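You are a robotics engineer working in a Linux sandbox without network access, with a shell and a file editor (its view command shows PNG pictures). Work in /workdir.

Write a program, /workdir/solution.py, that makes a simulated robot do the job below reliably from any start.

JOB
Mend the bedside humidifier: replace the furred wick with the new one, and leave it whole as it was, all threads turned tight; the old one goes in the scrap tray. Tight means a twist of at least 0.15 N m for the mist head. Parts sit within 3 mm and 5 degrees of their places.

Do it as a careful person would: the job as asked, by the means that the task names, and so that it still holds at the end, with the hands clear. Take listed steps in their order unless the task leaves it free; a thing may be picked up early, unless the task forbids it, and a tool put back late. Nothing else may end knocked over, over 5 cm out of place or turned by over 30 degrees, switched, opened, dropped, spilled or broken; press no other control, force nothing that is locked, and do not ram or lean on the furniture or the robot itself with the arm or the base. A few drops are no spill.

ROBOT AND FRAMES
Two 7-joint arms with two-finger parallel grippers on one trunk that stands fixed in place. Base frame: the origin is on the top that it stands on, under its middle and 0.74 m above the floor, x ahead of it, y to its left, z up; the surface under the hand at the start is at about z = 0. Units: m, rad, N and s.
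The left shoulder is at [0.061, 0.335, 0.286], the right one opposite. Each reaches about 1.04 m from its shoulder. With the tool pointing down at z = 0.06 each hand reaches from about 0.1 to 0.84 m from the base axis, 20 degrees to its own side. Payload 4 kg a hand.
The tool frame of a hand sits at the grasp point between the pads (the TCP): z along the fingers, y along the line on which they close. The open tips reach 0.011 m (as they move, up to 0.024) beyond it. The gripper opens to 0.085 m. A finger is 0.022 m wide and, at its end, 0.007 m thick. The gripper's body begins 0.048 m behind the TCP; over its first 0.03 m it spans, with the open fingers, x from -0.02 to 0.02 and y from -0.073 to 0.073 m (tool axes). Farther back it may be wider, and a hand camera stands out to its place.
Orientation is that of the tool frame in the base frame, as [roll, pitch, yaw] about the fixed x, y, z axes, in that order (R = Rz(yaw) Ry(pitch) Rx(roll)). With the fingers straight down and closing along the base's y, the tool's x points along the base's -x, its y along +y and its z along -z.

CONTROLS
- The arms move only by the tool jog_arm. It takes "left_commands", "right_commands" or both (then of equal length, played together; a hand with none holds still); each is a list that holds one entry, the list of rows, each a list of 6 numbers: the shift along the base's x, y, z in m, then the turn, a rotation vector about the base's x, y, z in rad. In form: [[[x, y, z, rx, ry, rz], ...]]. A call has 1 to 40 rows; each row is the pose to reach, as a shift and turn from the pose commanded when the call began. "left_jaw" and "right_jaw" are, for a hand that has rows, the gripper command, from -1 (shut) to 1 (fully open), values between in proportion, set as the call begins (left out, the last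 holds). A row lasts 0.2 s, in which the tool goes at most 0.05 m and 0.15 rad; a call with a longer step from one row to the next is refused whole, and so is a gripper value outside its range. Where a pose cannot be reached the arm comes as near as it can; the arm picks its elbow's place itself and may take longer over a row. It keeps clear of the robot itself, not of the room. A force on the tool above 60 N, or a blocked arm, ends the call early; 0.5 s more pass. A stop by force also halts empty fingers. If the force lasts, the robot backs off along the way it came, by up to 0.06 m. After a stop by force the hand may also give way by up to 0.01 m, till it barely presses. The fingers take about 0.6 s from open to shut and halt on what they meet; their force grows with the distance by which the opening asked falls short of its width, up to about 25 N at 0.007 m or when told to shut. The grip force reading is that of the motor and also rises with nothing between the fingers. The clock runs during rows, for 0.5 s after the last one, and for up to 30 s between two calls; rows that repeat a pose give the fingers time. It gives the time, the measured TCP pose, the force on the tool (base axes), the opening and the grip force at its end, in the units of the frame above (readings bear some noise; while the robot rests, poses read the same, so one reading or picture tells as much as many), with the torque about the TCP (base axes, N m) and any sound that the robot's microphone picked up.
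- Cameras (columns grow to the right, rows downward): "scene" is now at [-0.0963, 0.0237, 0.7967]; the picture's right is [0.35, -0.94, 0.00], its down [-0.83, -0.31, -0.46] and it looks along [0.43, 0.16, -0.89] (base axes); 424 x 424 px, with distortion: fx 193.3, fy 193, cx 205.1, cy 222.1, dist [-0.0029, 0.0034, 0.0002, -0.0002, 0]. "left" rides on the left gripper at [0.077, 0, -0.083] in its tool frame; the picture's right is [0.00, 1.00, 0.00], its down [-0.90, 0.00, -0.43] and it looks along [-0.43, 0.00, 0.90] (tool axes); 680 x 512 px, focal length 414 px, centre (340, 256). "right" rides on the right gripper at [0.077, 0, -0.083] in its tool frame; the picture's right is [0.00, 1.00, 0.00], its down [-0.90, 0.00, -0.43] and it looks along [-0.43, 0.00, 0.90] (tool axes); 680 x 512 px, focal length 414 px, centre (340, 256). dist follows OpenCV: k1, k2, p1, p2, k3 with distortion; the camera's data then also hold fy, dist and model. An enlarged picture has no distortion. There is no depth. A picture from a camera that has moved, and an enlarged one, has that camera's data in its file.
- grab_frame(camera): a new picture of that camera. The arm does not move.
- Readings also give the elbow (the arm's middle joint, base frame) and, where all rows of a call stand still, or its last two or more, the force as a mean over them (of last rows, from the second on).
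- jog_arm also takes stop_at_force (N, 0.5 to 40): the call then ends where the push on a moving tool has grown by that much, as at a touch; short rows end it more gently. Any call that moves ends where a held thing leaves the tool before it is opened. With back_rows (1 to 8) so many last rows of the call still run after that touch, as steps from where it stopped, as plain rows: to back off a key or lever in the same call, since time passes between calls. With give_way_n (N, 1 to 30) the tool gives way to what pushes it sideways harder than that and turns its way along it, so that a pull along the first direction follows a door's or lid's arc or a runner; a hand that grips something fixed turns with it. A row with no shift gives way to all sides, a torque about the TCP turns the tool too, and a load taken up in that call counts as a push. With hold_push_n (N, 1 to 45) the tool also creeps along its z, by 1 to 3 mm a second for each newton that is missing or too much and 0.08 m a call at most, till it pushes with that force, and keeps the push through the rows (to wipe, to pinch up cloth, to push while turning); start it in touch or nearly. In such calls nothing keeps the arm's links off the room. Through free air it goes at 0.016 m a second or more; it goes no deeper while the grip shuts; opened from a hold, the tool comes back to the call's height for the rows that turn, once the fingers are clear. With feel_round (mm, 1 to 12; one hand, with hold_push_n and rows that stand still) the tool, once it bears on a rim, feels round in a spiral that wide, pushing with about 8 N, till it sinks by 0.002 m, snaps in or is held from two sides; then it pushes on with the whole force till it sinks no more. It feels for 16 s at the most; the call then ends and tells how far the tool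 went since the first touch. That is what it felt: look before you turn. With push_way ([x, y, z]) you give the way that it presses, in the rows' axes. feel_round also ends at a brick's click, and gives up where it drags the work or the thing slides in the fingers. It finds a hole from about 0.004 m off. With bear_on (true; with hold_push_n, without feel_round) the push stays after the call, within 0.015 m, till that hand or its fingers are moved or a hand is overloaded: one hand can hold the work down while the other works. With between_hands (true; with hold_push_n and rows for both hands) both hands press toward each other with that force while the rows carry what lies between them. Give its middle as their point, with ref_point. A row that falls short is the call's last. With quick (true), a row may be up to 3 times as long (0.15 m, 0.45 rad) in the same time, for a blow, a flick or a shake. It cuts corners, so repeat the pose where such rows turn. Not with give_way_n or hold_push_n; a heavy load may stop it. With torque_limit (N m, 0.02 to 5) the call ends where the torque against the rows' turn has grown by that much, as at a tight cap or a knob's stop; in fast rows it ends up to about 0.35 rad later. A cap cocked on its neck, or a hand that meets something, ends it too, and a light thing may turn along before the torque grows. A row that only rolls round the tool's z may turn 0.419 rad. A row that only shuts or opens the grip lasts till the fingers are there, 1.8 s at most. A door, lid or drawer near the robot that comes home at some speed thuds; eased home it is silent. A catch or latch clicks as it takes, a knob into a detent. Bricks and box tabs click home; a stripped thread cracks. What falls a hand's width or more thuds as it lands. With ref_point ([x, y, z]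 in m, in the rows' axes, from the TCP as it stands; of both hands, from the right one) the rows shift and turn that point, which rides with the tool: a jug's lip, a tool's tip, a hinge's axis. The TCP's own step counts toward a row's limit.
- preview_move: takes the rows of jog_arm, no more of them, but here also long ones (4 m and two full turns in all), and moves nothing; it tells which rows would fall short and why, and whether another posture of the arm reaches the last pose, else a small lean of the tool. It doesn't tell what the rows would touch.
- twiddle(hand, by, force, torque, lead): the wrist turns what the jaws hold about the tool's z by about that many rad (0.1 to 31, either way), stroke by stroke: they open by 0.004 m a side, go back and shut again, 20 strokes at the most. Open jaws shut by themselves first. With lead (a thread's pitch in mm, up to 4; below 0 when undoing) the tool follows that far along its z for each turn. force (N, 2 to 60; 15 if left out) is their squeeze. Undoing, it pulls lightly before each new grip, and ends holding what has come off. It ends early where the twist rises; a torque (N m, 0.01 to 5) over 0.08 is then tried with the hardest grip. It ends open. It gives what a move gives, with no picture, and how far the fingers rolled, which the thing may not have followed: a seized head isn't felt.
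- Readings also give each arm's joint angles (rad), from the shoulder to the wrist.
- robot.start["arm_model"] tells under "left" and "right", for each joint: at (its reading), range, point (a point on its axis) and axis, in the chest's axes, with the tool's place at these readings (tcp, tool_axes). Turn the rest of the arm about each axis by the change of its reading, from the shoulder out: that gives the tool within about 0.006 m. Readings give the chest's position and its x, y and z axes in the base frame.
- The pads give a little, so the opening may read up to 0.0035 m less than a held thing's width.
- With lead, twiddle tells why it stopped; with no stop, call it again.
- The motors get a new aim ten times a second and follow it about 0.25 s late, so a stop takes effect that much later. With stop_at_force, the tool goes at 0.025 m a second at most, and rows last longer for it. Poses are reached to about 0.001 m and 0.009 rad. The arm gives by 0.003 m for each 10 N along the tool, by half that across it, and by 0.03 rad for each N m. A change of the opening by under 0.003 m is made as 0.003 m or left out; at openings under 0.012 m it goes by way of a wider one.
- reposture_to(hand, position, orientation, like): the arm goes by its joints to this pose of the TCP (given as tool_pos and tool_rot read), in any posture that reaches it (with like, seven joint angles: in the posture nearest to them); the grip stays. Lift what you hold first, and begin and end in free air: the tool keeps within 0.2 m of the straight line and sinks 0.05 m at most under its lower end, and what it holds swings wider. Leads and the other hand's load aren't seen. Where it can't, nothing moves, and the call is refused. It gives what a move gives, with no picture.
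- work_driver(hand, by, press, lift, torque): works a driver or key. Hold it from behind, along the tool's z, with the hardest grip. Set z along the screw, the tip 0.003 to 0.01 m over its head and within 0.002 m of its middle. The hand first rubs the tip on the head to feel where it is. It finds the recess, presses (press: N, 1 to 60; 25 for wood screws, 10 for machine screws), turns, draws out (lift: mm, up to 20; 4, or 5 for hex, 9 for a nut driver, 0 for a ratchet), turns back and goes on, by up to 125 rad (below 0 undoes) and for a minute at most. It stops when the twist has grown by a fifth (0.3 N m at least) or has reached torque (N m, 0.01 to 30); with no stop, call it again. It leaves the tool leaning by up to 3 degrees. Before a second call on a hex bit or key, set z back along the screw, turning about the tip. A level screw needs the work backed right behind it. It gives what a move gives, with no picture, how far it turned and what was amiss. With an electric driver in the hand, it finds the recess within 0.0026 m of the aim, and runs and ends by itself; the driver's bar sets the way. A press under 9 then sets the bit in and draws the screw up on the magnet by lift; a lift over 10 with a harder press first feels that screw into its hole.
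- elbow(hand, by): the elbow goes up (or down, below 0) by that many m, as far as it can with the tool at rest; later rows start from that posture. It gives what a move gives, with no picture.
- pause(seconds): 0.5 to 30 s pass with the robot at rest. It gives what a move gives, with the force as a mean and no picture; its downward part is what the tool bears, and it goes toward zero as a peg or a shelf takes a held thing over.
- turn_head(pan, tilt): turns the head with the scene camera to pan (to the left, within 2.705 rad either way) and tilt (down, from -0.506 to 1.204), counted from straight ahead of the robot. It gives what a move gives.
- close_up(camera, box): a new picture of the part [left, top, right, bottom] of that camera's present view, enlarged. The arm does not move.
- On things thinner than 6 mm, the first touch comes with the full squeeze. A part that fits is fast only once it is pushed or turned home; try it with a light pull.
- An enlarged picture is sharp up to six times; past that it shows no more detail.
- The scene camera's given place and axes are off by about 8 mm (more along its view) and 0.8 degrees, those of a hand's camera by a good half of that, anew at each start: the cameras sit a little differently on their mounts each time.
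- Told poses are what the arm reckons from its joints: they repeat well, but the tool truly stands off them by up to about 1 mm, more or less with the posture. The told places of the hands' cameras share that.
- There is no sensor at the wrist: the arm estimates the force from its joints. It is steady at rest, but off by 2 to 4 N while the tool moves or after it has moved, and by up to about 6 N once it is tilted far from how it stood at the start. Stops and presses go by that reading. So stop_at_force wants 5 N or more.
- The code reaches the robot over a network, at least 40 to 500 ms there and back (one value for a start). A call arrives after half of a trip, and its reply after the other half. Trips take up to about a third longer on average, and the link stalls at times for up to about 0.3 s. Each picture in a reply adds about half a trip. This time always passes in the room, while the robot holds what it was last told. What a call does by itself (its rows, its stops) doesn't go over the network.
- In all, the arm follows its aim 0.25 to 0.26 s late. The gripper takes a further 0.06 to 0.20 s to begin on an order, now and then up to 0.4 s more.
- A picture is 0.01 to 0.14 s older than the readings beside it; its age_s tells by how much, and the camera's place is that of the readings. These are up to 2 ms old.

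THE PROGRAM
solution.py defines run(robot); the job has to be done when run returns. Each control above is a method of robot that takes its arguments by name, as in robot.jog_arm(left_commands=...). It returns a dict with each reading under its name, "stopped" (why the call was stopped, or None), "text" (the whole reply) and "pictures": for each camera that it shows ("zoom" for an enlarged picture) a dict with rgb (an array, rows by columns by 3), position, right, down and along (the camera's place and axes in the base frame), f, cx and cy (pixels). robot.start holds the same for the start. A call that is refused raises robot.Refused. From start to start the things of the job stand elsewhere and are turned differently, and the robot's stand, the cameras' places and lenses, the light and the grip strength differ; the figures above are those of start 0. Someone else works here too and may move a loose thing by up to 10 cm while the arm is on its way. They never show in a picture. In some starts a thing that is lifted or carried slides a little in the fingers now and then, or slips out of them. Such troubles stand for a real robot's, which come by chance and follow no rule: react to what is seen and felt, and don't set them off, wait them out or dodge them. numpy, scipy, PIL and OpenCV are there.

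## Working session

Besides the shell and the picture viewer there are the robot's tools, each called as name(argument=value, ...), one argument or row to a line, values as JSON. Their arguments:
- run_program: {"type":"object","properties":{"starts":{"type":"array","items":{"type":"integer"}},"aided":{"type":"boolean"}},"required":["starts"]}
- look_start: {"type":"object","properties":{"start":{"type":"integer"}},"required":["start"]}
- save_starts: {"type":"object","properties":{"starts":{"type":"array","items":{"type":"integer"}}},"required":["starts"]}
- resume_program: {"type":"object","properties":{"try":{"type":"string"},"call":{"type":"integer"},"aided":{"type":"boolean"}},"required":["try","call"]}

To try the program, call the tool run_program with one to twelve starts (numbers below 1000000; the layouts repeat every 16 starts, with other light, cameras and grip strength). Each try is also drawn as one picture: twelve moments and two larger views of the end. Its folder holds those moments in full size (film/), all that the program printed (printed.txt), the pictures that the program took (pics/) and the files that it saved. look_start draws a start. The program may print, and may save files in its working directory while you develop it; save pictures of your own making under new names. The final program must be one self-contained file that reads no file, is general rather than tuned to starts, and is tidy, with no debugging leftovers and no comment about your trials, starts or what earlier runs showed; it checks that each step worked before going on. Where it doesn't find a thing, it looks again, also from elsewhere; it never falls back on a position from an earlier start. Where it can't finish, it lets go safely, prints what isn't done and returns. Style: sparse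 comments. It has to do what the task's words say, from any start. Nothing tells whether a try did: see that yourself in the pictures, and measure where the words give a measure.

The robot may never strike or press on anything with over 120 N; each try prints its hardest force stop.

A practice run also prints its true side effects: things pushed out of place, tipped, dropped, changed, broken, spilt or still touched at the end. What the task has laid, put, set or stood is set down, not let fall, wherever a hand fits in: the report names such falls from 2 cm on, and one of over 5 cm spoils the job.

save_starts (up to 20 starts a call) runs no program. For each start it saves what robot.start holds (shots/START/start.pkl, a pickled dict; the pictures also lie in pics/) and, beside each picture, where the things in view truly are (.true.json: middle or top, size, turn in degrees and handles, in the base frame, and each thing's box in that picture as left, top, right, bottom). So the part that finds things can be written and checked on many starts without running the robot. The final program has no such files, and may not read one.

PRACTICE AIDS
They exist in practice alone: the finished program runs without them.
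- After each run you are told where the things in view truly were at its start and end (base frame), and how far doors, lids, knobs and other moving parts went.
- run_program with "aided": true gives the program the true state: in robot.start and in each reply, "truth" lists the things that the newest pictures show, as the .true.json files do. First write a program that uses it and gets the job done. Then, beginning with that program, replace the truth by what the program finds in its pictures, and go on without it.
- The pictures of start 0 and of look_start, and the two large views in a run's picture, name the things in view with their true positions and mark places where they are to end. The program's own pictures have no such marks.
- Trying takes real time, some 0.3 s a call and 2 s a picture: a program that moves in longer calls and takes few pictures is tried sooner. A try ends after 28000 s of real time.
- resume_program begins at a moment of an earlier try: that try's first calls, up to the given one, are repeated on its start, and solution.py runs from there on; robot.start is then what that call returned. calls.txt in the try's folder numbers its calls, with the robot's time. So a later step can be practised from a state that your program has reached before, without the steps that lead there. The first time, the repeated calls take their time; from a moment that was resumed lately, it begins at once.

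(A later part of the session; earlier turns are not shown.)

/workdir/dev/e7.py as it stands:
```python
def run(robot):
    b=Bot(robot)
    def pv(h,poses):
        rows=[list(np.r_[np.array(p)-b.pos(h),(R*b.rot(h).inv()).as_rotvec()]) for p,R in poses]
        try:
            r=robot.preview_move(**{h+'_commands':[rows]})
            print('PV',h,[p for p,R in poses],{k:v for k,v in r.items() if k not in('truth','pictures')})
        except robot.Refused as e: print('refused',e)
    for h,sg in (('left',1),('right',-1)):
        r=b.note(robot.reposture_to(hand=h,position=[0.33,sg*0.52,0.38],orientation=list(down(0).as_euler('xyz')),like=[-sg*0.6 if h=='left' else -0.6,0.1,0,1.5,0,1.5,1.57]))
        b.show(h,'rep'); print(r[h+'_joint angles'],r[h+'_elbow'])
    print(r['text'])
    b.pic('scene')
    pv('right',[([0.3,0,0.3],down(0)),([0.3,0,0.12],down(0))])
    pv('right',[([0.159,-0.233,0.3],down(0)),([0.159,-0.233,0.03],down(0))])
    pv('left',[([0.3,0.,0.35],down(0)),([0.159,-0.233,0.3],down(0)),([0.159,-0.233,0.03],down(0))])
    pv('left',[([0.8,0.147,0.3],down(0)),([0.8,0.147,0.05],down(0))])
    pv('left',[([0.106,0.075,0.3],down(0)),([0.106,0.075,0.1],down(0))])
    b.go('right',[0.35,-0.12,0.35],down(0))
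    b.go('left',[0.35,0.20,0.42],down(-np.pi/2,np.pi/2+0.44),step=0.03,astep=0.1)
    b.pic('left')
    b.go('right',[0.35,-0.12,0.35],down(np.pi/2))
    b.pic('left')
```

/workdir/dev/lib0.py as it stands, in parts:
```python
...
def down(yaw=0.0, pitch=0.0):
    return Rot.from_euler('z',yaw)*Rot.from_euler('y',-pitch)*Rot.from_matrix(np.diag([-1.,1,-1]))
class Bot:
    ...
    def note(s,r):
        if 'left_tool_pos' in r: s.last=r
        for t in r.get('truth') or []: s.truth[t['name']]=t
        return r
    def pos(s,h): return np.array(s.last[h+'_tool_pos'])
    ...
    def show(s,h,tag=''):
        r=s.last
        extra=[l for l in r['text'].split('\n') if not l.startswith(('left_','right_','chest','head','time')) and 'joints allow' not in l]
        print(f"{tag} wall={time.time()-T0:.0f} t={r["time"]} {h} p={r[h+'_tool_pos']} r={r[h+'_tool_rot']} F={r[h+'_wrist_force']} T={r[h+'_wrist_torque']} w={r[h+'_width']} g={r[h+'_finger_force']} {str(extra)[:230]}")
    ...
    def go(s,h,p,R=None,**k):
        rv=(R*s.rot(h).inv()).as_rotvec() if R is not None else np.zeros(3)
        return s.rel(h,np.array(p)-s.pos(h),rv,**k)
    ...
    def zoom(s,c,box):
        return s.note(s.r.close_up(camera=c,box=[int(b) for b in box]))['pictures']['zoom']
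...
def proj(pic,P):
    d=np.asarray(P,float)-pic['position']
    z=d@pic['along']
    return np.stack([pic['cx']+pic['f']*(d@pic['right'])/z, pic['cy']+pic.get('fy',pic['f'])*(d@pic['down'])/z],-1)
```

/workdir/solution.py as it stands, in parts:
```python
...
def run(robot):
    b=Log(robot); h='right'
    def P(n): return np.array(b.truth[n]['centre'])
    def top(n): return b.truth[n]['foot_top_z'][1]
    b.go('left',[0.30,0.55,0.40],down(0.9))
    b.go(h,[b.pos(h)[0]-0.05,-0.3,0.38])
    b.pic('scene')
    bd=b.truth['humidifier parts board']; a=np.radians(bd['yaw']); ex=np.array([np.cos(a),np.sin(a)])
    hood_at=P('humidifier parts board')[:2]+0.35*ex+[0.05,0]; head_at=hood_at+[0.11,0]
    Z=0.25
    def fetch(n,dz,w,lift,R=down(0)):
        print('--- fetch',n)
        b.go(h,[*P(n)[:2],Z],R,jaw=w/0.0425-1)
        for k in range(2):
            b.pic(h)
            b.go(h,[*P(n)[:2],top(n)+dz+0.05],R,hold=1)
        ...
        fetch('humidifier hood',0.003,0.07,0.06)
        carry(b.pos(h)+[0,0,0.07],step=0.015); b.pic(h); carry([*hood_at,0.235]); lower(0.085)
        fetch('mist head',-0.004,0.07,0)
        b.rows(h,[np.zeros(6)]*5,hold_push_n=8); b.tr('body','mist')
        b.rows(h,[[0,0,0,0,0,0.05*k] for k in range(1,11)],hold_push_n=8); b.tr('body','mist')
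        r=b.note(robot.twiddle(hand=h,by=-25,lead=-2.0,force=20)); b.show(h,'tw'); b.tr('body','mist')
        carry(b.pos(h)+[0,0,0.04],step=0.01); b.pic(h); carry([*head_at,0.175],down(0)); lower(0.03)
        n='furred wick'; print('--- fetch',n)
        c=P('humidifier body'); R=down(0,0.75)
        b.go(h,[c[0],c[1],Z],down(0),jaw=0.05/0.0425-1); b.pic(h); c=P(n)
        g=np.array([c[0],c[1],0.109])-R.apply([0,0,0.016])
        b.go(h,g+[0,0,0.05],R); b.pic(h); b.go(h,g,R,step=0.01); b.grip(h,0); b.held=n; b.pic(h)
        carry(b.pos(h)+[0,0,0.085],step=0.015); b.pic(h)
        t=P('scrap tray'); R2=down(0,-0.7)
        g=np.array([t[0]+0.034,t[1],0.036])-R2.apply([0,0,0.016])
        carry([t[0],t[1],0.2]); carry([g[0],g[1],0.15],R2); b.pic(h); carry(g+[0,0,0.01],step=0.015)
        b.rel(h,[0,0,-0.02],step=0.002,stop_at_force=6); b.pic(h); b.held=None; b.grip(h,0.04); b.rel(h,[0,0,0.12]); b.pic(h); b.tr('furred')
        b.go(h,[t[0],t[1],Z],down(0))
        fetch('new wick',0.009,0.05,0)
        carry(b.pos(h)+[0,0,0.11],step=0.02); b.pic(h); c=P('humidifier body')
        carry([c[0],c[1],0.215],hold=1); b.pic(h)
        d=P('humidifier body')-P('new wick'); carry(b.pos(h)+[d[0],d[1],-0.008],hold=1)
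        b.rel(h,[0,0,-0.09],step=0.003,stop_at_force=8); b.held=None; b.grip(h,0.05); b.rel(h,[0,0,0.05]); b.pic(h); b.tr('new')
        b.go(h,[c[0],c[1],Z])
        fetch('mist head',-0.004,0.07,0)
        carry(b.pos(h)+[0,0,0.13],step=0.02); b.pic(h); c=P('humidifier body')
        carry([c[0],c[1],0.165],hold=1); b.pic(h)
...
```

View /workdir/pics/m.png

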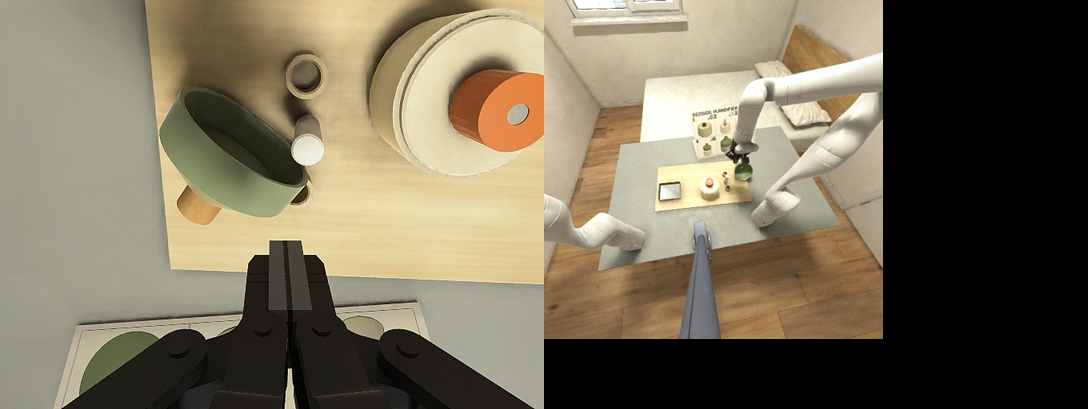

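```bash
cd /workdir; for s in 1 4 3 5 7 8 10; do echo == $s; grep -hE "HELD humid|w=0.03" runs/011_start$s/printed.txt | sed -E 's/Tz=[^ ]*//; s/\[.stopped.*HELD/STOP/; s/HELD humidifier hood//' | cut -c1-170; done
```

```text
== 1
 t=14.4 p=[0.2702, -0.0852, 0.1632] F=[0.6, 1.3, -0.4]  w=0.0339 g=42.0 
 t=16.0 p=[0.2699, -0.0853, 0.2342] F=[0.8, 0.5, -2.1]  w=0.0339 g=42.0   rel=[-0.1  0.5 44.2] tilt=0 yaw=-90.0
 t=17.8 p=[0.3077, -0.221, 0.2339] F=[-0.1, 3.0, 1.2]  w=0.0 g=33.8 STOP humidifier hood rel=[ -6.3 -26.6 157.8] tilt=73 yaw=-45.0
== 4
 t=13.8 p=[0.2649, 0.038, 0.163] F=[-0.4, -0.8, 1.8]  w=0.0326 g=34.6 
 t=15.4 p=[0.2653, 0.0381, 0.2339] F=[0.6, 1.0, 1.1]  w=0.0 g=24.1 STOP humidifier hood rel=[  0.3   1.3 114.9] tilt=0 yaw=-105.0
== 3
 t=17.4 p=[0.2636, 0.0844, 0.1634] F=[-0.8, -1.1, -1.8]  w=0.0333 g=20.5 
 t=19.2 p=[0.2635, 0.0844, 0.2329] F=[0.8, 0.0, -2.7]  w=0.0333 g=20.4   rel=[-0.3 -0.6 44.9] tilt=0 yaw=-133.0
 t=23.3 p=[0.381, -0.2999, 0.2349] F=[-0.5, 0.7, -1.2]  w=0.0333 g=20.2   rel=[ 0.2 -1.3 44.9] tilt=0 yaw=-133.0
 t=25.2 p=[0.381, -0.2992, 0.0964] F=[0.2, -0.2, -0.5]  w=0.0333 g=20.4   rel=[ 0.2 -0.9 44.4] tilt=0 yaw=-133.0
 t=27.7 p=[0.3811, -0.2994, 0.0853] F=[-1.2, -0.7, -1.0]  w=0.0333 g=20.3 STOP humidifier hood rel=[ 0.3 -0.8 44.3] tilt=0 yaw=-133.0
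== 5
 t=14.6 p=[0.2706, -0.0759, 0.163] F=[0.7, 0.1, 0.9]  w=0.0337 g=23.7 
 t=16.2 p=[0.2707, -0.0759, 0.2337] F=[0.1, -0.3, -1.7]  w=0.0337 g=23.9   rel=[-0.2 -0.  44.7] tilt=0 yaw=-115.0
 t=19.2 p=[0.3211, -0.3862, 0.2346] F=[0.7, 0.6, -0.7]  w=0.0337 g=23.8   rel=[-0.9  0.3 44.6] tilt=0 yaw=-112.0
 t=20.8 p=[0.321, -0.3854, 0.0967] F=[0.7, -0.7, 0.1]  w=0.0332 g=22.7   rel=[ 0.1  0.5 43.7] tilt=1 yaw=-109.0
 t=22.8 p=[0.3222, -0.3858, 0.0852] F=[1.0, -0.1, 0.7]  w=0.0332 g=23.1 STOP humidifier hood rel=[ 0.3  0.9 44.2] tilt=0 yaw=-108.0
== 7
 t=14.8 p=[0.3232, 0.0307, 0.1631] F=[2.4, 0.7, 0.0]  w=0.0335 g=25.7 
 t=16.4 p=[0.3238, 0.0306, 0.2335] F=[1.4, 2.5, -3.5]  w=0.0335 g=25.6   rel=[-1.   0.1 44.5] tilt=0 yaw=-97.0
 t=19.5 p=[0.428, -0.3042, 0.2346] F=[1.1, 3.0, -2.8]  w=0.0335 g=25.7   rel=[-0.   0.1 44.6] tilt=0 yaw=-97.0
 t=21.1 p=[0.4272, -0.3039, 0.0965] F=[1.3, 1.6, 0.5]  w=0.0335 g=25.4   rel=[-0.8 -0.1 44.5] tilt=0 yaw=-97.0
 t=23.0 p=[0.4277, -0.3036, 0.0852] F=[1.4, 1.3, 0.4]  w=0.0335 g=26.0 STOP humidifier hood rel=[-0.3 -0.6 44.2] tilt=0 yaw=-97.0
== 8
 t=16.0 p=[0.2586, 0.0401, 0.1631] F=[-0.3, -0.7, 0.6]  w=0.0328 g=28.4 
 t=17.6 p=[0.2584, 0.0401, 0.2337] F=[-0.1, 0.5, -3.3]  w=0.0328 g=28.4   rel=[ 0.3 -0.1 43.7] tilt=0 yaw=-74.0
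 t=21.4 p=[0.3612, -0.3306, 0.234] F=[1.3, 1.6, -1.9]  w=0.0328 g=29.5   rel=[ 0.2 -0.3 44. ] tilt=0 yaw=-74.0
 t=23.1 p=[0.3607, -0.3297, 0.0973] F=[-0.2, 1.8, -2.0]  w=0.0328 g=28.0   rel=[-0.3 -0.3 44.3] tilt=0 yaw=-74.0
 t=25.4 p=[0.3609, -0.3299, 0.0849] F=[0.8, 0.9, 0.1]  w=0.0328 g=28.7 STOP humidifier hood rel=[-0.1 -0.1 43.9] tilt=0 yaw=-74.0
== 10
 t=17.4 p=[0.3255, -0.0481, 0.163] F=[0.3, 0.5, 2.1]  w=0.0337 g=25.2 
 t=19.3 p=[0.3259, -0.0487, 0.2335] F=[0.4, 0.9, -1.4]  w=0.0337 g=24.3   rel=[-0.1 -0.1 43.5] tilt=0 yaw=-142.0
 t=23.5 p=[0.3361, -0.4223, 0.234] F=[0.9, 2.5, -1.5]  w=0.0337 g=25.0   rel=[-1.   0.5 44. ] tilt=0 yaw=-142.0
 t=25.5 p=[0.3352, -0.4216, 0.097] F=[0.1, 1.3, -0.6]  w=0.0337 g=24.4   rel=[-0.9 -0.2 44. ] tilt=0 yaw=-142.0
 t=28.2 p=[0.3363, -0.422, 0.0847] F=[1.4, 1.1, 1.4]  w=0.0337 g=24.3 STOP humidifier hood rel=[-0.7  0.2 43.7] tilt=0 yaw=-142.0
```

```bash
cd /workdir; cat > dev/e9.py <<'E'
def run(robot):
    b=Bot(robot); D=[]; log=[]
    b.show=lambda h,tag='': log.append((tag,h,b.last['time'],b.last[h+'_tool_pos'],b.last[h+'_joint angles'],b.last['stopped']))
    def keep(tag,pic,h=None):
        p=dict(pic); p['rgb']=cv2.imencode('.png',p['rgb'])[1]
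        D.append(dict(tag=tag,pic=p,truth={k:dict(v) for k,v in b.truth.items()},hand=h,read={k:v for k,v in b.last.items() if k.startswith(('left_','right_'))}))
    def P(n): return np.array(b.truth[n]['centre'])
    def rep(h,p,yaw):
        sg=1 if h=='left' else -1
        be=np.arctan2(p[1]-sg*0.33,p[0]-0.06)
        j7=(np.pi-be+yaw+np.pi)%(2*np.pi)-np.pi
        b.note(robot.reposture_to(hand=h,position=list(p),orientation=list(down(yaw).as_euler('xyz')),like=[-sg*be,0.2,0,1.5,0,1.45,-sg*j7])); b.show(h,'rep')
    for h,sg in (('left',1),('right',-1)):
        p=b.pos(h); b.go(h,[p[0]-0.03,p[1],0.42])
    for h,sg in (('left',1),('right',-1)):
        rep(h,[0.30,sg*0.60,0.40],sg*np.pi/2*2+sg*0.85)
    b.note(robot.turn_head(pan=0.0,tilt=1.1))
    pic=b.pic('scene'); keep('scene',pic)
    keep('scene1',b.zoom('scene',[0,0,424,424]))
    c=P('humidifier parts board'); uv=proj(pic,c); r=pic['f']*0.47
    keep('scene2',b.zoom('scene',[uv[0]-r,uv[1]-r,uv[0]+r,uv[1]+r]))
    c=P('humidifier body'); h='left' if c[1]>0.02 or P('new wick')[2]<0.03 else 'right'; sg=1 if h=='left' else -1
    be=np.arctan2(c[1]-sg*0.33,c[0]-0.06); y0=be+np.pi
    rep(h,[c[0],c[1],0.38],y0); keep('high',b.pic(h),h)
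    b.go(h,[c[0],c[1],0.38],down(y0+1.5,-0.2)); keep('high',b.pic(h),h)
    for yaw,z in ((y0+1.57,0.22),(y0,0.20),(y0-1.57,0.22),(y0-1.57,0.30)):
        b.go(h,[c[0],c[1],z],down(yaw)); keep('cal',b.pic(h),h)
    for n,z in (('scrap tray',0.24),('new wick',0.25),('new wick',0.16)):
        if n not in b.truth: continue
        p=P(n); be=np.arctan2(p[1]-sg*0.33,p[0]-0.06)
        if p[0]>0.7: p[0]=0.68
        b.go(h,[p[0],p[1],z],down(be+np.pi-0.5)); keep(n,b.pic(h),h)
    pickle.dump(D,open('data.pkl','wb'))
    open('log.txt','w').write('\n'.join(map(str,log)))
E
cat dev/lib0.py dev/e9.py > solution.py
```

```text
(no output)
```

run_program(
  starts=[0,1,2,6,7,9,11,14,15,21,24,29],
  aided=true,
)

```text
start 0: the program ran to its end; ended at 51 s after 26 calls; force stops 0; side effects: none; picture: runs/012_start0/film.png
truly, at the start (base frame, m): humidifier body middle [0.338, 0.161, 0.056], turned -131.0 degrees; new wick middle [0.106, 0.075, 0.053], turned -115.0 degrees; humidifier hood middle [0.338, 0.161, 0.119], turned -131.0 degrees; mist head middle [0.338, 0.161, 0.105], turned -131.0 degrees; scrap tray inside top [0.399, 0.382, 0.014], turned -122.0 degrees; humidifier leaflet middle [0.618, 0.001, 0.133], turned -135.0 degrees; scrap tray middle [0.399, 0.382, 0.023], turned -122.0 degrees; humidifier parts board middle [0.33, 0.196, 0.016], turned -122.0 degrees
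truly, at the end (base frame, m): humidifier body middle [0.338, 0.161, 0.056], turned -131.0 degrees; new wick middle [0.106, 0.075, 0.053], turned -115.0 degrees; humidifier hood middle [0.338, 0.161, 0.119], turned -131.0 degrees; scrap tray inside top [0.399, 0.382, 0.014], turned -122.0 degrees; humidifier parts board middle [0.33, 0.196, 0.016], turned -122.0 degrees; scrap tray middle [0.399, 0.382, 0.023], turned -122.0 degrees

start 1: the program ran to its end; ended at 49 s after 26 calls; force stops 0; side effects: none; picture: runs/012_start1/film.png
truly, at the start (base frame, m): humidifier body middle [0.27, -0.085, 0.056], turned -90.0 degrees; new wick middle [0.307, -0.203, 0.053], turned -109.0 degrees; humidifier hood middle [0.27, -0.085, 0.119], turned -90.0 degrees; scrap tray inside top [0.296, 0.147, 0.014], turned -93.0 degrees; humidifier leaflet middle [0.626, -0.248, 0.133], turned -85.0 degrees; scrap tray middle [0.296, 0.147, 0.023], turned -93.0 degrees; humidifier parts board middle [0.325, -0.05, 0.016], turned -93.0 degrees
truly, at the end (base frame, m): humidifier body middle [0.27, -0.085, 0.056], turned -90.0 degrees; new wick middle [0.307, -0.203, 0.053], turned -109.0 degrees; humidifier hood middle [0.27, -0.085, 0.119], turned -90.0 degrees; mist head middle [0.27, -0.085, 0.105], turned -90.0 degrees; scrap tray inside top [0.296, 0.147, 0.014], turned -93.0 degrees; humidifier parts board middle [0.325, -0.05, 0.016], turned -93.0 degrees; humidifier leaflet middle [0.626, -0.248, 0.133], turned -85.0 degrees; scrap tray middle [0.296, 0.147, 0.023], turned -93.0 degrees

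start 2: the program ran to its end; ended at 58 s after 26 calls; force stops 0; side effects: none; picture: runs/012_start2/film.png
truly, at the start (base frame, m): humidifier body middle [0.385, -0.057, 0.056], turned -70.0 degrees; new wick middle [0.159, -0.233, 0.011], turned 88.0 degrees; humidifier hood middle [0.385, -0.057, 0.119], turned -70.0 degrees; mist head middle [0.385, -0.057, 0.105], turned -70.0 degrees; scrap tray inside top [0.334, 0.12, 0.014], turned -91.0 degrees; scrap tray middle [0.334, 0.12, 0.023], turned -91.0 degrees; humidifier parts board middle [0.369, -0.076, 0.016], turned -91.0 degrees; humidifier leaflet middle [0.651, -0.105, 0.133], turned -90.0 degrees
truly, at the end (base frame, m): humidifier body middle [0.385, -0.057, 0.056], turned -70.0 degrees; new wick middle [0.159, -0.233, 0.011], turned 88.0 degrees; humidifier hood middle [0.385, -0.057, 0.119], turned -70.0 degrees; scrap tray inside top [0.334, 0.12, 0.014], turned -91.0 degrees; humidifier parts board middle [0.369, -0.076, 0.016], turned -91.0 degrees

start 6: the program ran to its end; ended at 50 s after 26 calls; force stops 0; side effects: none; picture: runs/012_start6/film.png
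truly, at the start (base frame, m): humidifier body middle [0.398, -0.04, 0.056], turned -86.0 degrees; new wick middle [0.209, -0.073, 0.053], turned 70.0 degrees; humidifier hood middle [0.398, -0.04, 0.119], turned -86.0 degrees; mist head middle [0.398, -0.04, 0.105], turned -86.0 degrees; scrap tray inside top [0.251, 0.069, 0.014], turned 61.0 degrees; humidifier leaflet middle [0.637, -0.07, 0.133], turned -91.0 degrees; scrap tray middle [0.251, 0.069, 0.023], turned 61.0 degrees; humidifier parts board middle [0.339, 0.005, 0.016], turned -96.0 degrees
truly, at the end (base frame, m): humidifier body middle [0.398, -0.04, 0.056], turned -86.0 degrees; new wick middle [0.209, -0.073, 0.053], turned 70.0 degrees; humidifier hood middle [0.398, -0.04, 0.119], turned -86.0 degrees; mist head middle [0.398, -0.04, 0.105], turned -86.0 degrees; scrap tray inside top [0.251, 0.069, 0.014], turned 61.0 degrees; scrap tray middle [0.251, 0.069, 0.023], turned 61.0 degrees; humidifier parts board middle [0.339, 0.005, 0.016], turned -96.0 degrees; humidifier leaflet middle [0.637, -0.07, 0.133], turned -91.0 degrees

start 7: the program ran to its end; ended at 47 s after 26 calls; force stops 0; side effects: none; picture: runs/012_start7/film.png
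truly, at the start (base frame, m): humidifier body middle [0.324, 0.031, 0.056], turned -97.0 degrees; new wick middle [0.302, -0.162, 0.053], turned -7.0 degrees; humidifier hood middle [0.324, 0.031, 0.119], turned -97.0 degrees; mist head middle [0.324, 0.031, 0.105], turned -97.0 degrees; scrap tray inside top [0.245, 0.227, 0.014], turned -80.0 degrees; humidifier leaflet middle [0.63, -0.095, 0.133], turned -89.0 degrees; scrap tray middle [0.245, 0.227, 0.023], turned -80.0 degrees; humidifier parts board middle [0.317, 0.041, 0.016], turned -80.0 degrees
truly, at the end (base frame, m): humidifier body middle [0.324, 0.031, 0.056], turned -97.0 degrees; new wick middle [0.302, -0.162, 0.053], turned -7.0 degrees; humidifier hood middle [0.324, 0.031, 0.119], turned -97.0 degrees; mist head middle [0.324, 0.031, 0.105], turned -97.0 degrees; scrap tray inside top [0.245, 0.227, 0.014], turned -80.0 degrees; humidifier parts board middle [0.317, 0.041, 0.016], turned -80.0 degrees; humidifier leaflet middle [0.63, -0.095, 0.133], turned -89.0 degrees; scrap tray middle [0.245, 0.227, 0.023], turned -80.0 degrees

start 9: the program ran to its end; ended at 48 s after 26 calls; force stops 0; side effects: none; picture: runs/012_start9/film.png
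truly, at the start (base frame, m): humidifier body middle [0.386, -0.011, 0.056], turned -46.0 degrees; new wick middle [0.235, -0.166, 0.053], turned 150.0 degrees; humidifier hood middle [0.386, -0.011, 0.119], turned -46.0 degrees; mist head middle [0.386, -0.011, 0.105], turned -46.0 degrees; scrap tray inside top [0.302, 0.159, 0.014], turned -91.0 degrees; humidifier leaflet middle [0.636, -0.092, 0.133], turned -90.0 degrees; scrap tray middle [0.302, 0.159, 0.023], turned -91.0 degrees; humidifier parts board middle [0.338, -0.036, 0.016], turned -91.0 degrees
truly, at the end (base frame, m): humidifier body middle [0.386, -0.011, 0.056], turned -46.0 degrees; new wick middle [0.235, -0.166, 0.053], turned 150.0 degrees; humidifier hood middle [0.386, -0.011, 0.119], turned -46.0 degrees; mist head middle [0.386, -0.011, 0.105], turned -46.0 degrees; scrap tray inside top [0.302, 0.159, 0.014], turned -91.0 degrees; humidifier parts board middle [0.338, -0.036, 0.016], turned -91.0 degrees; scrap tray middle [0.302, 0.159, 0.023], turned -91.0 degrees; humidifier leaflet middle [0.636, -0.092, 0.133], turned -90.0 degrees

start 11: the program ran to its end; ended at 54 s after 26 calls; force stops 0; side effects: none; picture: runs/012_start11/film.png
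truly, at the start (base frame, m): humidifier body middle [0.246, -0.086, 0.056], turned -63.0 degrees; new wick middle [0.261, 0.06, 0.053], turned -172.0 degrees; humidifier hood middle [0.246, -0.086, 0.119], turned -63.0 degrees; scrap tray inside top [0.233, 0.16, 0.014], turned -88.0 degrees; humidifier leaflet middle [0.585, -0.191, 0.133], turned -90.0 degrees; scrap tray middle [0.233, 0.16, 0.023], turned -88.0 degrees; humidifier parts board middle [0.278, -0.034, 0.016], turned -88.0 degrees
truly, at the end (base frame, m): humidifier body middle [0.246, -0.086, 0.056], turned -63.0 degrees; new wick middle [0.261, 0.06, 0.053], turned -172.0 degrees; humidifier hood middle [0.246, -0.086, 0.119], turned -63.0 degrees; mist head middle [0.246, -0.086, 0.105], turned -63.0 degrees; scrap tray inside top [0.233, 0.16, 0.014], turned -88.0 degrees; scrap tray middle [0.233, 0.16, 0.023], turned -88.0 degrees; humidifier parts board middle [0.278, -0.034, 0.016], turned -88.0 degrees; humidifier leaflet middle [0.585, -0.191, 0.133], turned -90.0 degrees

start 14: the program ran to its end; ended at 53 s after 26 calls; force stops 0; side effects: none; picture: runs/012_start14/film.png
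truly, at the start (base frame, m): humidifier body middle [0.565, 0.108, 0.056], turned -142.0 degrees; new wick middle [0.43, 0.099, 0.053], turned 1.0 degrees; humidifier hood middle [0.565, 0.108, 0.119], turned -142.0 degrees; scrap tray inside top [0.801, 0.147, 0.014], turned -179.0 degrees; humidifier leaflet middle [0.535, -0.266, 0.133], turned 173.0 degrees; humidifier parts board middle [0.606, 0.105, 0.016], turned -179.0 degrees
truly, at the end (base frame, m): humidifier body middle [0.565, 0.108, 0.056], turned -142.0 degrees; new wick middle [0.43, 0.099, 0.053], turned 1.0 degrees; humidifier hood middle [0.565, 0.108, 0.119], turned -142.0 degrees; scrap tray inside top [0.801, 0.147, 0.014], turned -179.0 degrees; humidifier parts board middle [0.606, 0.105, 0.016], turned -179.0 degrees; humidifier leaflet middle [0.535, -0.266, 0.133], turned 173.0 degrees; scrap tray middle [0.801, 0.147, 0.023], turned -179.0 degrees

start 15: the program ran to its end; ended at 43 s after 26 calls; force stops 0; side effects: none; picture: runs/012_start15/film.png
truly, at the start (base frame, m): humidifier body middle [0.327, 0.325, 0.056], turned -109.0 degrees; new wick middle [0.251, 0.076, 0.053], turned 8.0 degrees; humidifier hood middle [0.327, 0.325, 0.119], turned -109.0 degrees; scrap tray inside top [0.455, 0.431, 0.014], turned -127.0 degrees; humidifier leaflet middle [0.517, -0.086, 0.133], turned -141.0 degrees; scrap tray middle [0.455, 0.431, 0.023], turned -127.0 degrees; humidifier parts board middle [0.368, 0.252, 0.016], turned -127.0 degrees
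truly, at the end (base frame, m): humidifier body middle [0.327, 0.325, 0.056], turned -109.0 degrees; new wick middle [0.251, 0.076, 0.053], turned 8.0 degrees; humidifier hood middle [0.327, 0.325, 0.119], turned -109.0 degrees; scrap tray inside top [0.455, 0.431, 0.014], turned -127.0 degrees; humidifier parts board middle [0.368, 0.252, 0.016], turned -127.0 degrees; humidifier leaflet middle [0.517, -0.086, 0.133], turned -141.0 degrees; scrap tray middle [0.455, 0.431, 0.023], turned -127.0 degrees

start 21: the program ran to its end; ended at 60 s after 26 calls; force stops 0; side effects: none; picture: runs/012_start21/film.png
truly, at the start (base frame, m): humidifier body middle [0.271, -0.075, 0.056], turned -115.0 degrees; new wick middle [0.206, -0.204, 0.053], turned 43.0 degrees; humidifier hood middle [0.271, -0.075, 0.119], turned -115.0 degrees; mist head middle [0.271, -0.075, 0.105], turned -115.0 degrees; scrap tray inside top [0.299, 0.159, 0.014], turned -97.0 degrees; scrap tray middle [0.299, 0.159, 0.023], turned -97.0 degrees; humidifier leaflet middle [0.624, 0.029, 0.133], turned -88.0 degrees; humidifier parts board middle [0.314, -0.039, 0.016], turned -97.0 degrees
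truly, at the end (base frame, m): humidifier body middle [0.271, -0.075, 0.056], turned -115.0 degrees; new wick middle [0.206, -0.204, 0.053], turned 43.0 degrees; humidifier hood middle [0.271, -0.075, 0.119], turned -115.0 degrees; mist head middle [0.271, -0.075, 0.105], turned -115.0 degrees; scrap tray inside top [0.299, 0.159, 0.014], turned -97.0 degrees; humidifier parts board middle [0.314, -0.039, 0.016], turned -97.0 degrees; scrap tray middle [0.299, 0.159, 0.023], turned -97.0 degrees

start 24: the program ran to its end; ended at 56 s after 26 calls; force stops 0; side effects: none; picture: runs/012_start24/film.png
truly, at the start (base frame, m): humidifier body middle [0.258, 0.04, 0.056], turned -74.0 degrees; new wick middle [0.221, -0.216, 0.053], turned 100.0 degrees; humidifier hood middle [0.258, 0.04, 0.119], turned -74.0 degrees; mist head middle [0.258, 0.04, 0.105], turned -74.0 degrees; scrap tray inside top [0.281, 0.216, 0.014], turned -91.0 degrees; humidifier leaflet middle [0.614, 0.178, 0.133], turned -91.0 degrees; scrap tray middle [0.281, 0.216, 0.023], turned -91.0 degrees; humidifier parts board middle [0.317, 0.02, 0.016], turned -91.0 degrees
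truly, at the end (base frame, m): humidifier body middle [0.258, 0.04, 0.056], turned -74.0 degrees; new wick middle [0.221, -0.216, 0.053], turned 100.0 degrees; humidifier hood middle [0.258, 0.04, 0.119], turned -74.0 degrees; mist head middle [0.258, 0.04, 0.105], turned -74.0 degrees; scrap tray inside top [0.281, 0.216, 0.014], turned -91.0 degrees; humidifier parts board middle [0.317, 0.02, 0.016], turned -91.0 degrees

start 29: the program ran to its end; ended at 48 s after 26 calls; force stops 0; side effects: none; picture: runs/012_start29/film.png
truly, at the start (base frame, m): humidifier body middle [0.266, -0.041, 0.056], turned -102.0 degrees; new wick middle [0.236, -0.237, 0.053], turned 21.0 degrees; humidifier hood middle [0.266, -0.041, 0.119], turned -102.0 degrees; scrap tray inside top [0.266, 0.186, 0.014], turned -95.0 degrees; humidifier leaflet middle [0.601, -0.18, 0.133], turned -91.0 degrees; humidifier parts board middle [0.29, -0.012, 0.016], turned -95.0 degrees; scrap tray middle [0.266, 0.186, 0.023], turned -95.0 degrees
truly, at the end (base frame, m): humidifier body middle [0.266, -0.041, 0.056], turned -102.0 degrees; new wick middle [0.236, -0.237, 0.053], turned 21.0 degrees; humidifier hood middle [0.266, -0.041, 0.119], turned -102.0 degrees; mist head middle [0.266, -0.041, 0.105], turned -102.0 degrees; scrap tray inside top [0.266, 0.186, 0.014], turned -95.0 degrees; humidifier parts board middle [0.29, -0.012, 0.016], turned -95.0 degrees; humidifier leaflet middle [0.601, -0.18, 0.133], turned -91.0 degrees; scrap tray middle [0.266, 0.186, 0.023], turned -95.0 degrees
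```

```bash
cd /workdir; ls; ls dev runs; cat dev/lib0.py; cat dev/e9.py
```

```text
dev
pics
runs
shots
solution.py
start0
summ.py
dev:
e1.py
e2.py
e3.py
e4.py
e5.py
e6.py
e7.py
e8.py
e9.py
lib0.py
mont.py
pio.py
pr.sh

runs:
002_start12
004_start12
005_start12
006_start12
007_start12
008_start12
009_start12
010_start2
011_start1
011_start10
011_start13
011_start3
011_start4
011_start5
011_start7
011_start8
012_start0
012_start1
012_start11
012_start14
012_start15
012_start2
012_start21
012_start24
012_start29
012_start6
012_start7
012_start9
import numpy as np, cv2, pickle, time
T0=time.time()
from scipy.spatial.transform import Rotation as Rot
np.set_printoptions(precision=4, suppress=True, linewidth=150)
def down(yaw=0.0, pitch=0.0):
    return Rot.from_euler('z',yaw)*Rot.from_euler('y',-pitch)*Rot.from_matrix(np.diag([-1.,1,-1]))
class Bot:
    def __init__(s, robot):
        s.r=robot; s.last=robot.start; s.truth={}
        s.note(robot.start)
    def note(s,r):
        if 'left_tool_pos' in r: s.last=r
        for t in r.get('truth') or []: s.truth[t['name']]=t
        return r
    def pos(s,h): return np.array(s.last[h+'_tool_pos'])
    def rot(s,h): return Rot.from_euler('xyz',s.last[h+'_tool_rot'])
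    def show(s,h,tag=''):
        r=s.last
        extra=[l for l in r['text'].split('\n') if not l.startswith(('left_','right_','chest','head','time')) and 'joints allow' not in l]
        print(f"{tag} wall={time.time()-T0:.0f} t={r["time"]} {h} p={r[h+'_tool_pos']} r={r[h+'_tool_rot']} F={r[h+'_wrist_force']} T={r[h+'_wrist_torque']} w={r[h+'_width']} g={r[h+'_finger_force']} {str(extra)[:230]}")
    def rows(s,h,rows,jaw=None,tag='',**k):
        a={h+'_commands':[[list(map(float,x)) for x in rows]]}
        if jaw is not None: a[h+'_jaw']=float(jaw)
        r=s.note(s.r.jog_arm(**a,**k)); s.show(h,tag); return r
    def rel(s,h,d=(0,0,0),rv=(0,0,0),step=0.03,astep=0.12,hold=0,**k):
        d=np.array(d,float); rv=np.array(rv,float)
        n=int(max(1,np.ceil(np.linalg.norm(d)/step),np.ceil(np.linalg.norm(rv)/astep)))
        rows=[np.r_[d,rv]*i/n for i in range(1,n+1)]+[np.r_[d,rv]]*hold
        return s.rows(h,rows,**k)
    def go(s,h,p,R=None,**k):
        rv=(R*s.rot(h).inv()).as_rotvec() if R is not None else np.zeros(3)
        return s.rel(h,np.array(p)-s.pos(h),rv,**k)
    def grip(s,h,w,n=4,**k):
        return s.rows(h,[np.zeros(6)]*n,jaw=np.clip(w/0.085*2-1,-1,1),**k)
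    def pic(s,c):
        return s.note(s.r.grab_frame(camera=c))['pictures'][c]
    def zoom(s,c,box):
        return s.note(s.r.close_up(camera=c,box=[int(b) for b in box]))['pictures']['zoom']
    def tr(s,*names):
        for n,t in s.truth.items():
            if not names or any(m in n for m in names): print('   truth',n,t.get('centre',t.get('top')),t['size'],t['yaw'],t.get("tilt"),t.get('foot_top_z'))
def proj(pic,P):
    d=np.asarray(P,float)-pic['position']
    z=d@pic['along']
    return np.stack([pic['cx']+pic['f']*(d@pic['right'])/z, pic['cy']+pic.get('fy',pic['f'])*(d@pic['down'])/z],-1)
def run(robot):
    b=Bot(robot); D=[]; log=[]
    b.show=lambda h,tag='': log.append((tag,h,b.last['time'],b.last[h+'_tool_pos'],b.last[h+'_joint angles'],b.last['stopped']))
    def keep(tag,pic,h=None):
        p=dict(pic); p['rgb']=cv2.imencode('.png',p['rgb'])[1]
        D.append(dict(tag=tag,pic=p,truth={k:dict(v) for k,v in b.truth.items()},hand=h,read={k:v for k,v in b.last.items() if k.startswith(('left_','right_'))}))
    def P(n): return np.array(b.truth[n]['centre'])
    def rep(h,p,yaw):
        sg=1 if h=='left' else -1
        be=np.arctan2(p[1]-sg*0.33,p[0]-0.06)
        j7=(np.pi-be+yaw+np.pi)%(2*np.pi)-np.pi
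        b.note(robot.reposture_to(hand=h,position=list(p),orientation=list(down(yaw).as_euler('xyz')),like=[-sg*be,0.2,0,1.5,0,1.45,-sg*j7])); b.show(h,'rep')
    for h,sg in (('left',1),('right',-1)):
        p=b.pos(h); b.go(h,[p[0]-0.03,p[1],0.42])
    for h,sg in (('left',1),('right',-1)):
        rep(h,[0.30,sg*0.60,0.40],sg*np.pi/2*2+sg*0.85)
    b.note(robot.turn_head(pan=0.0,tilt=1.1))
    pic=b.pic('scene'); keep('scene',pic)
    keep('scene1',b.zoom('scene',[0,0,424,424]))
    c=P('humidifier parts board'); uv=proj(pic,c); r=pic['f']*0.47
    keep('scene2',b.zoom('scene',[uv[0]-r,uv[1]-r,uv[0]+r,uv[1]+r]))
    c=P('humidifier body'); h='left' if c[1]>0.02 or P('new wick')[2]<0.03 else 'right'; sg=1 if h=='left' else -1
    be=np.arctan2(c[1]-sg*0.33,c[0]-0.06); y0=be+np.pi
    rep(h,[c[0],c[1],0.38],y0); keep('high',b.pic(h),h)
    b.go(h,[c[0],c[1],0.38],down(y0+1.5,-0.2)); keep('high',b.pic(h),h)
    for yaw,z in ((y0+1.57,0.22),(y0,0.20),(y0-1.57,0.22),(y0-1.57,0.30)):
        b.go(h,[c[0],c[1],z],down(yaw)); keep('cal',b.pic(h),h)
    for n,z in (('scrap tray',0.24),('new wick',0.25),('new wick',0.16)):
        if n not in b.truth: continue
        p=P(n); be=np.arctan2(p[1]-sg*0.33,p[0]-0.06)
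        if p[0]>0.7: p[0]=0.68
        b.go(h,[p[0],p[1],z],down(be+np.pi-0.5)); keep(n,b.pic(h),h)
    pickle.dump(D,open('data.pkl','wb'))
    open('log.txt','w').write('\n'.join(map(str,log)))
```

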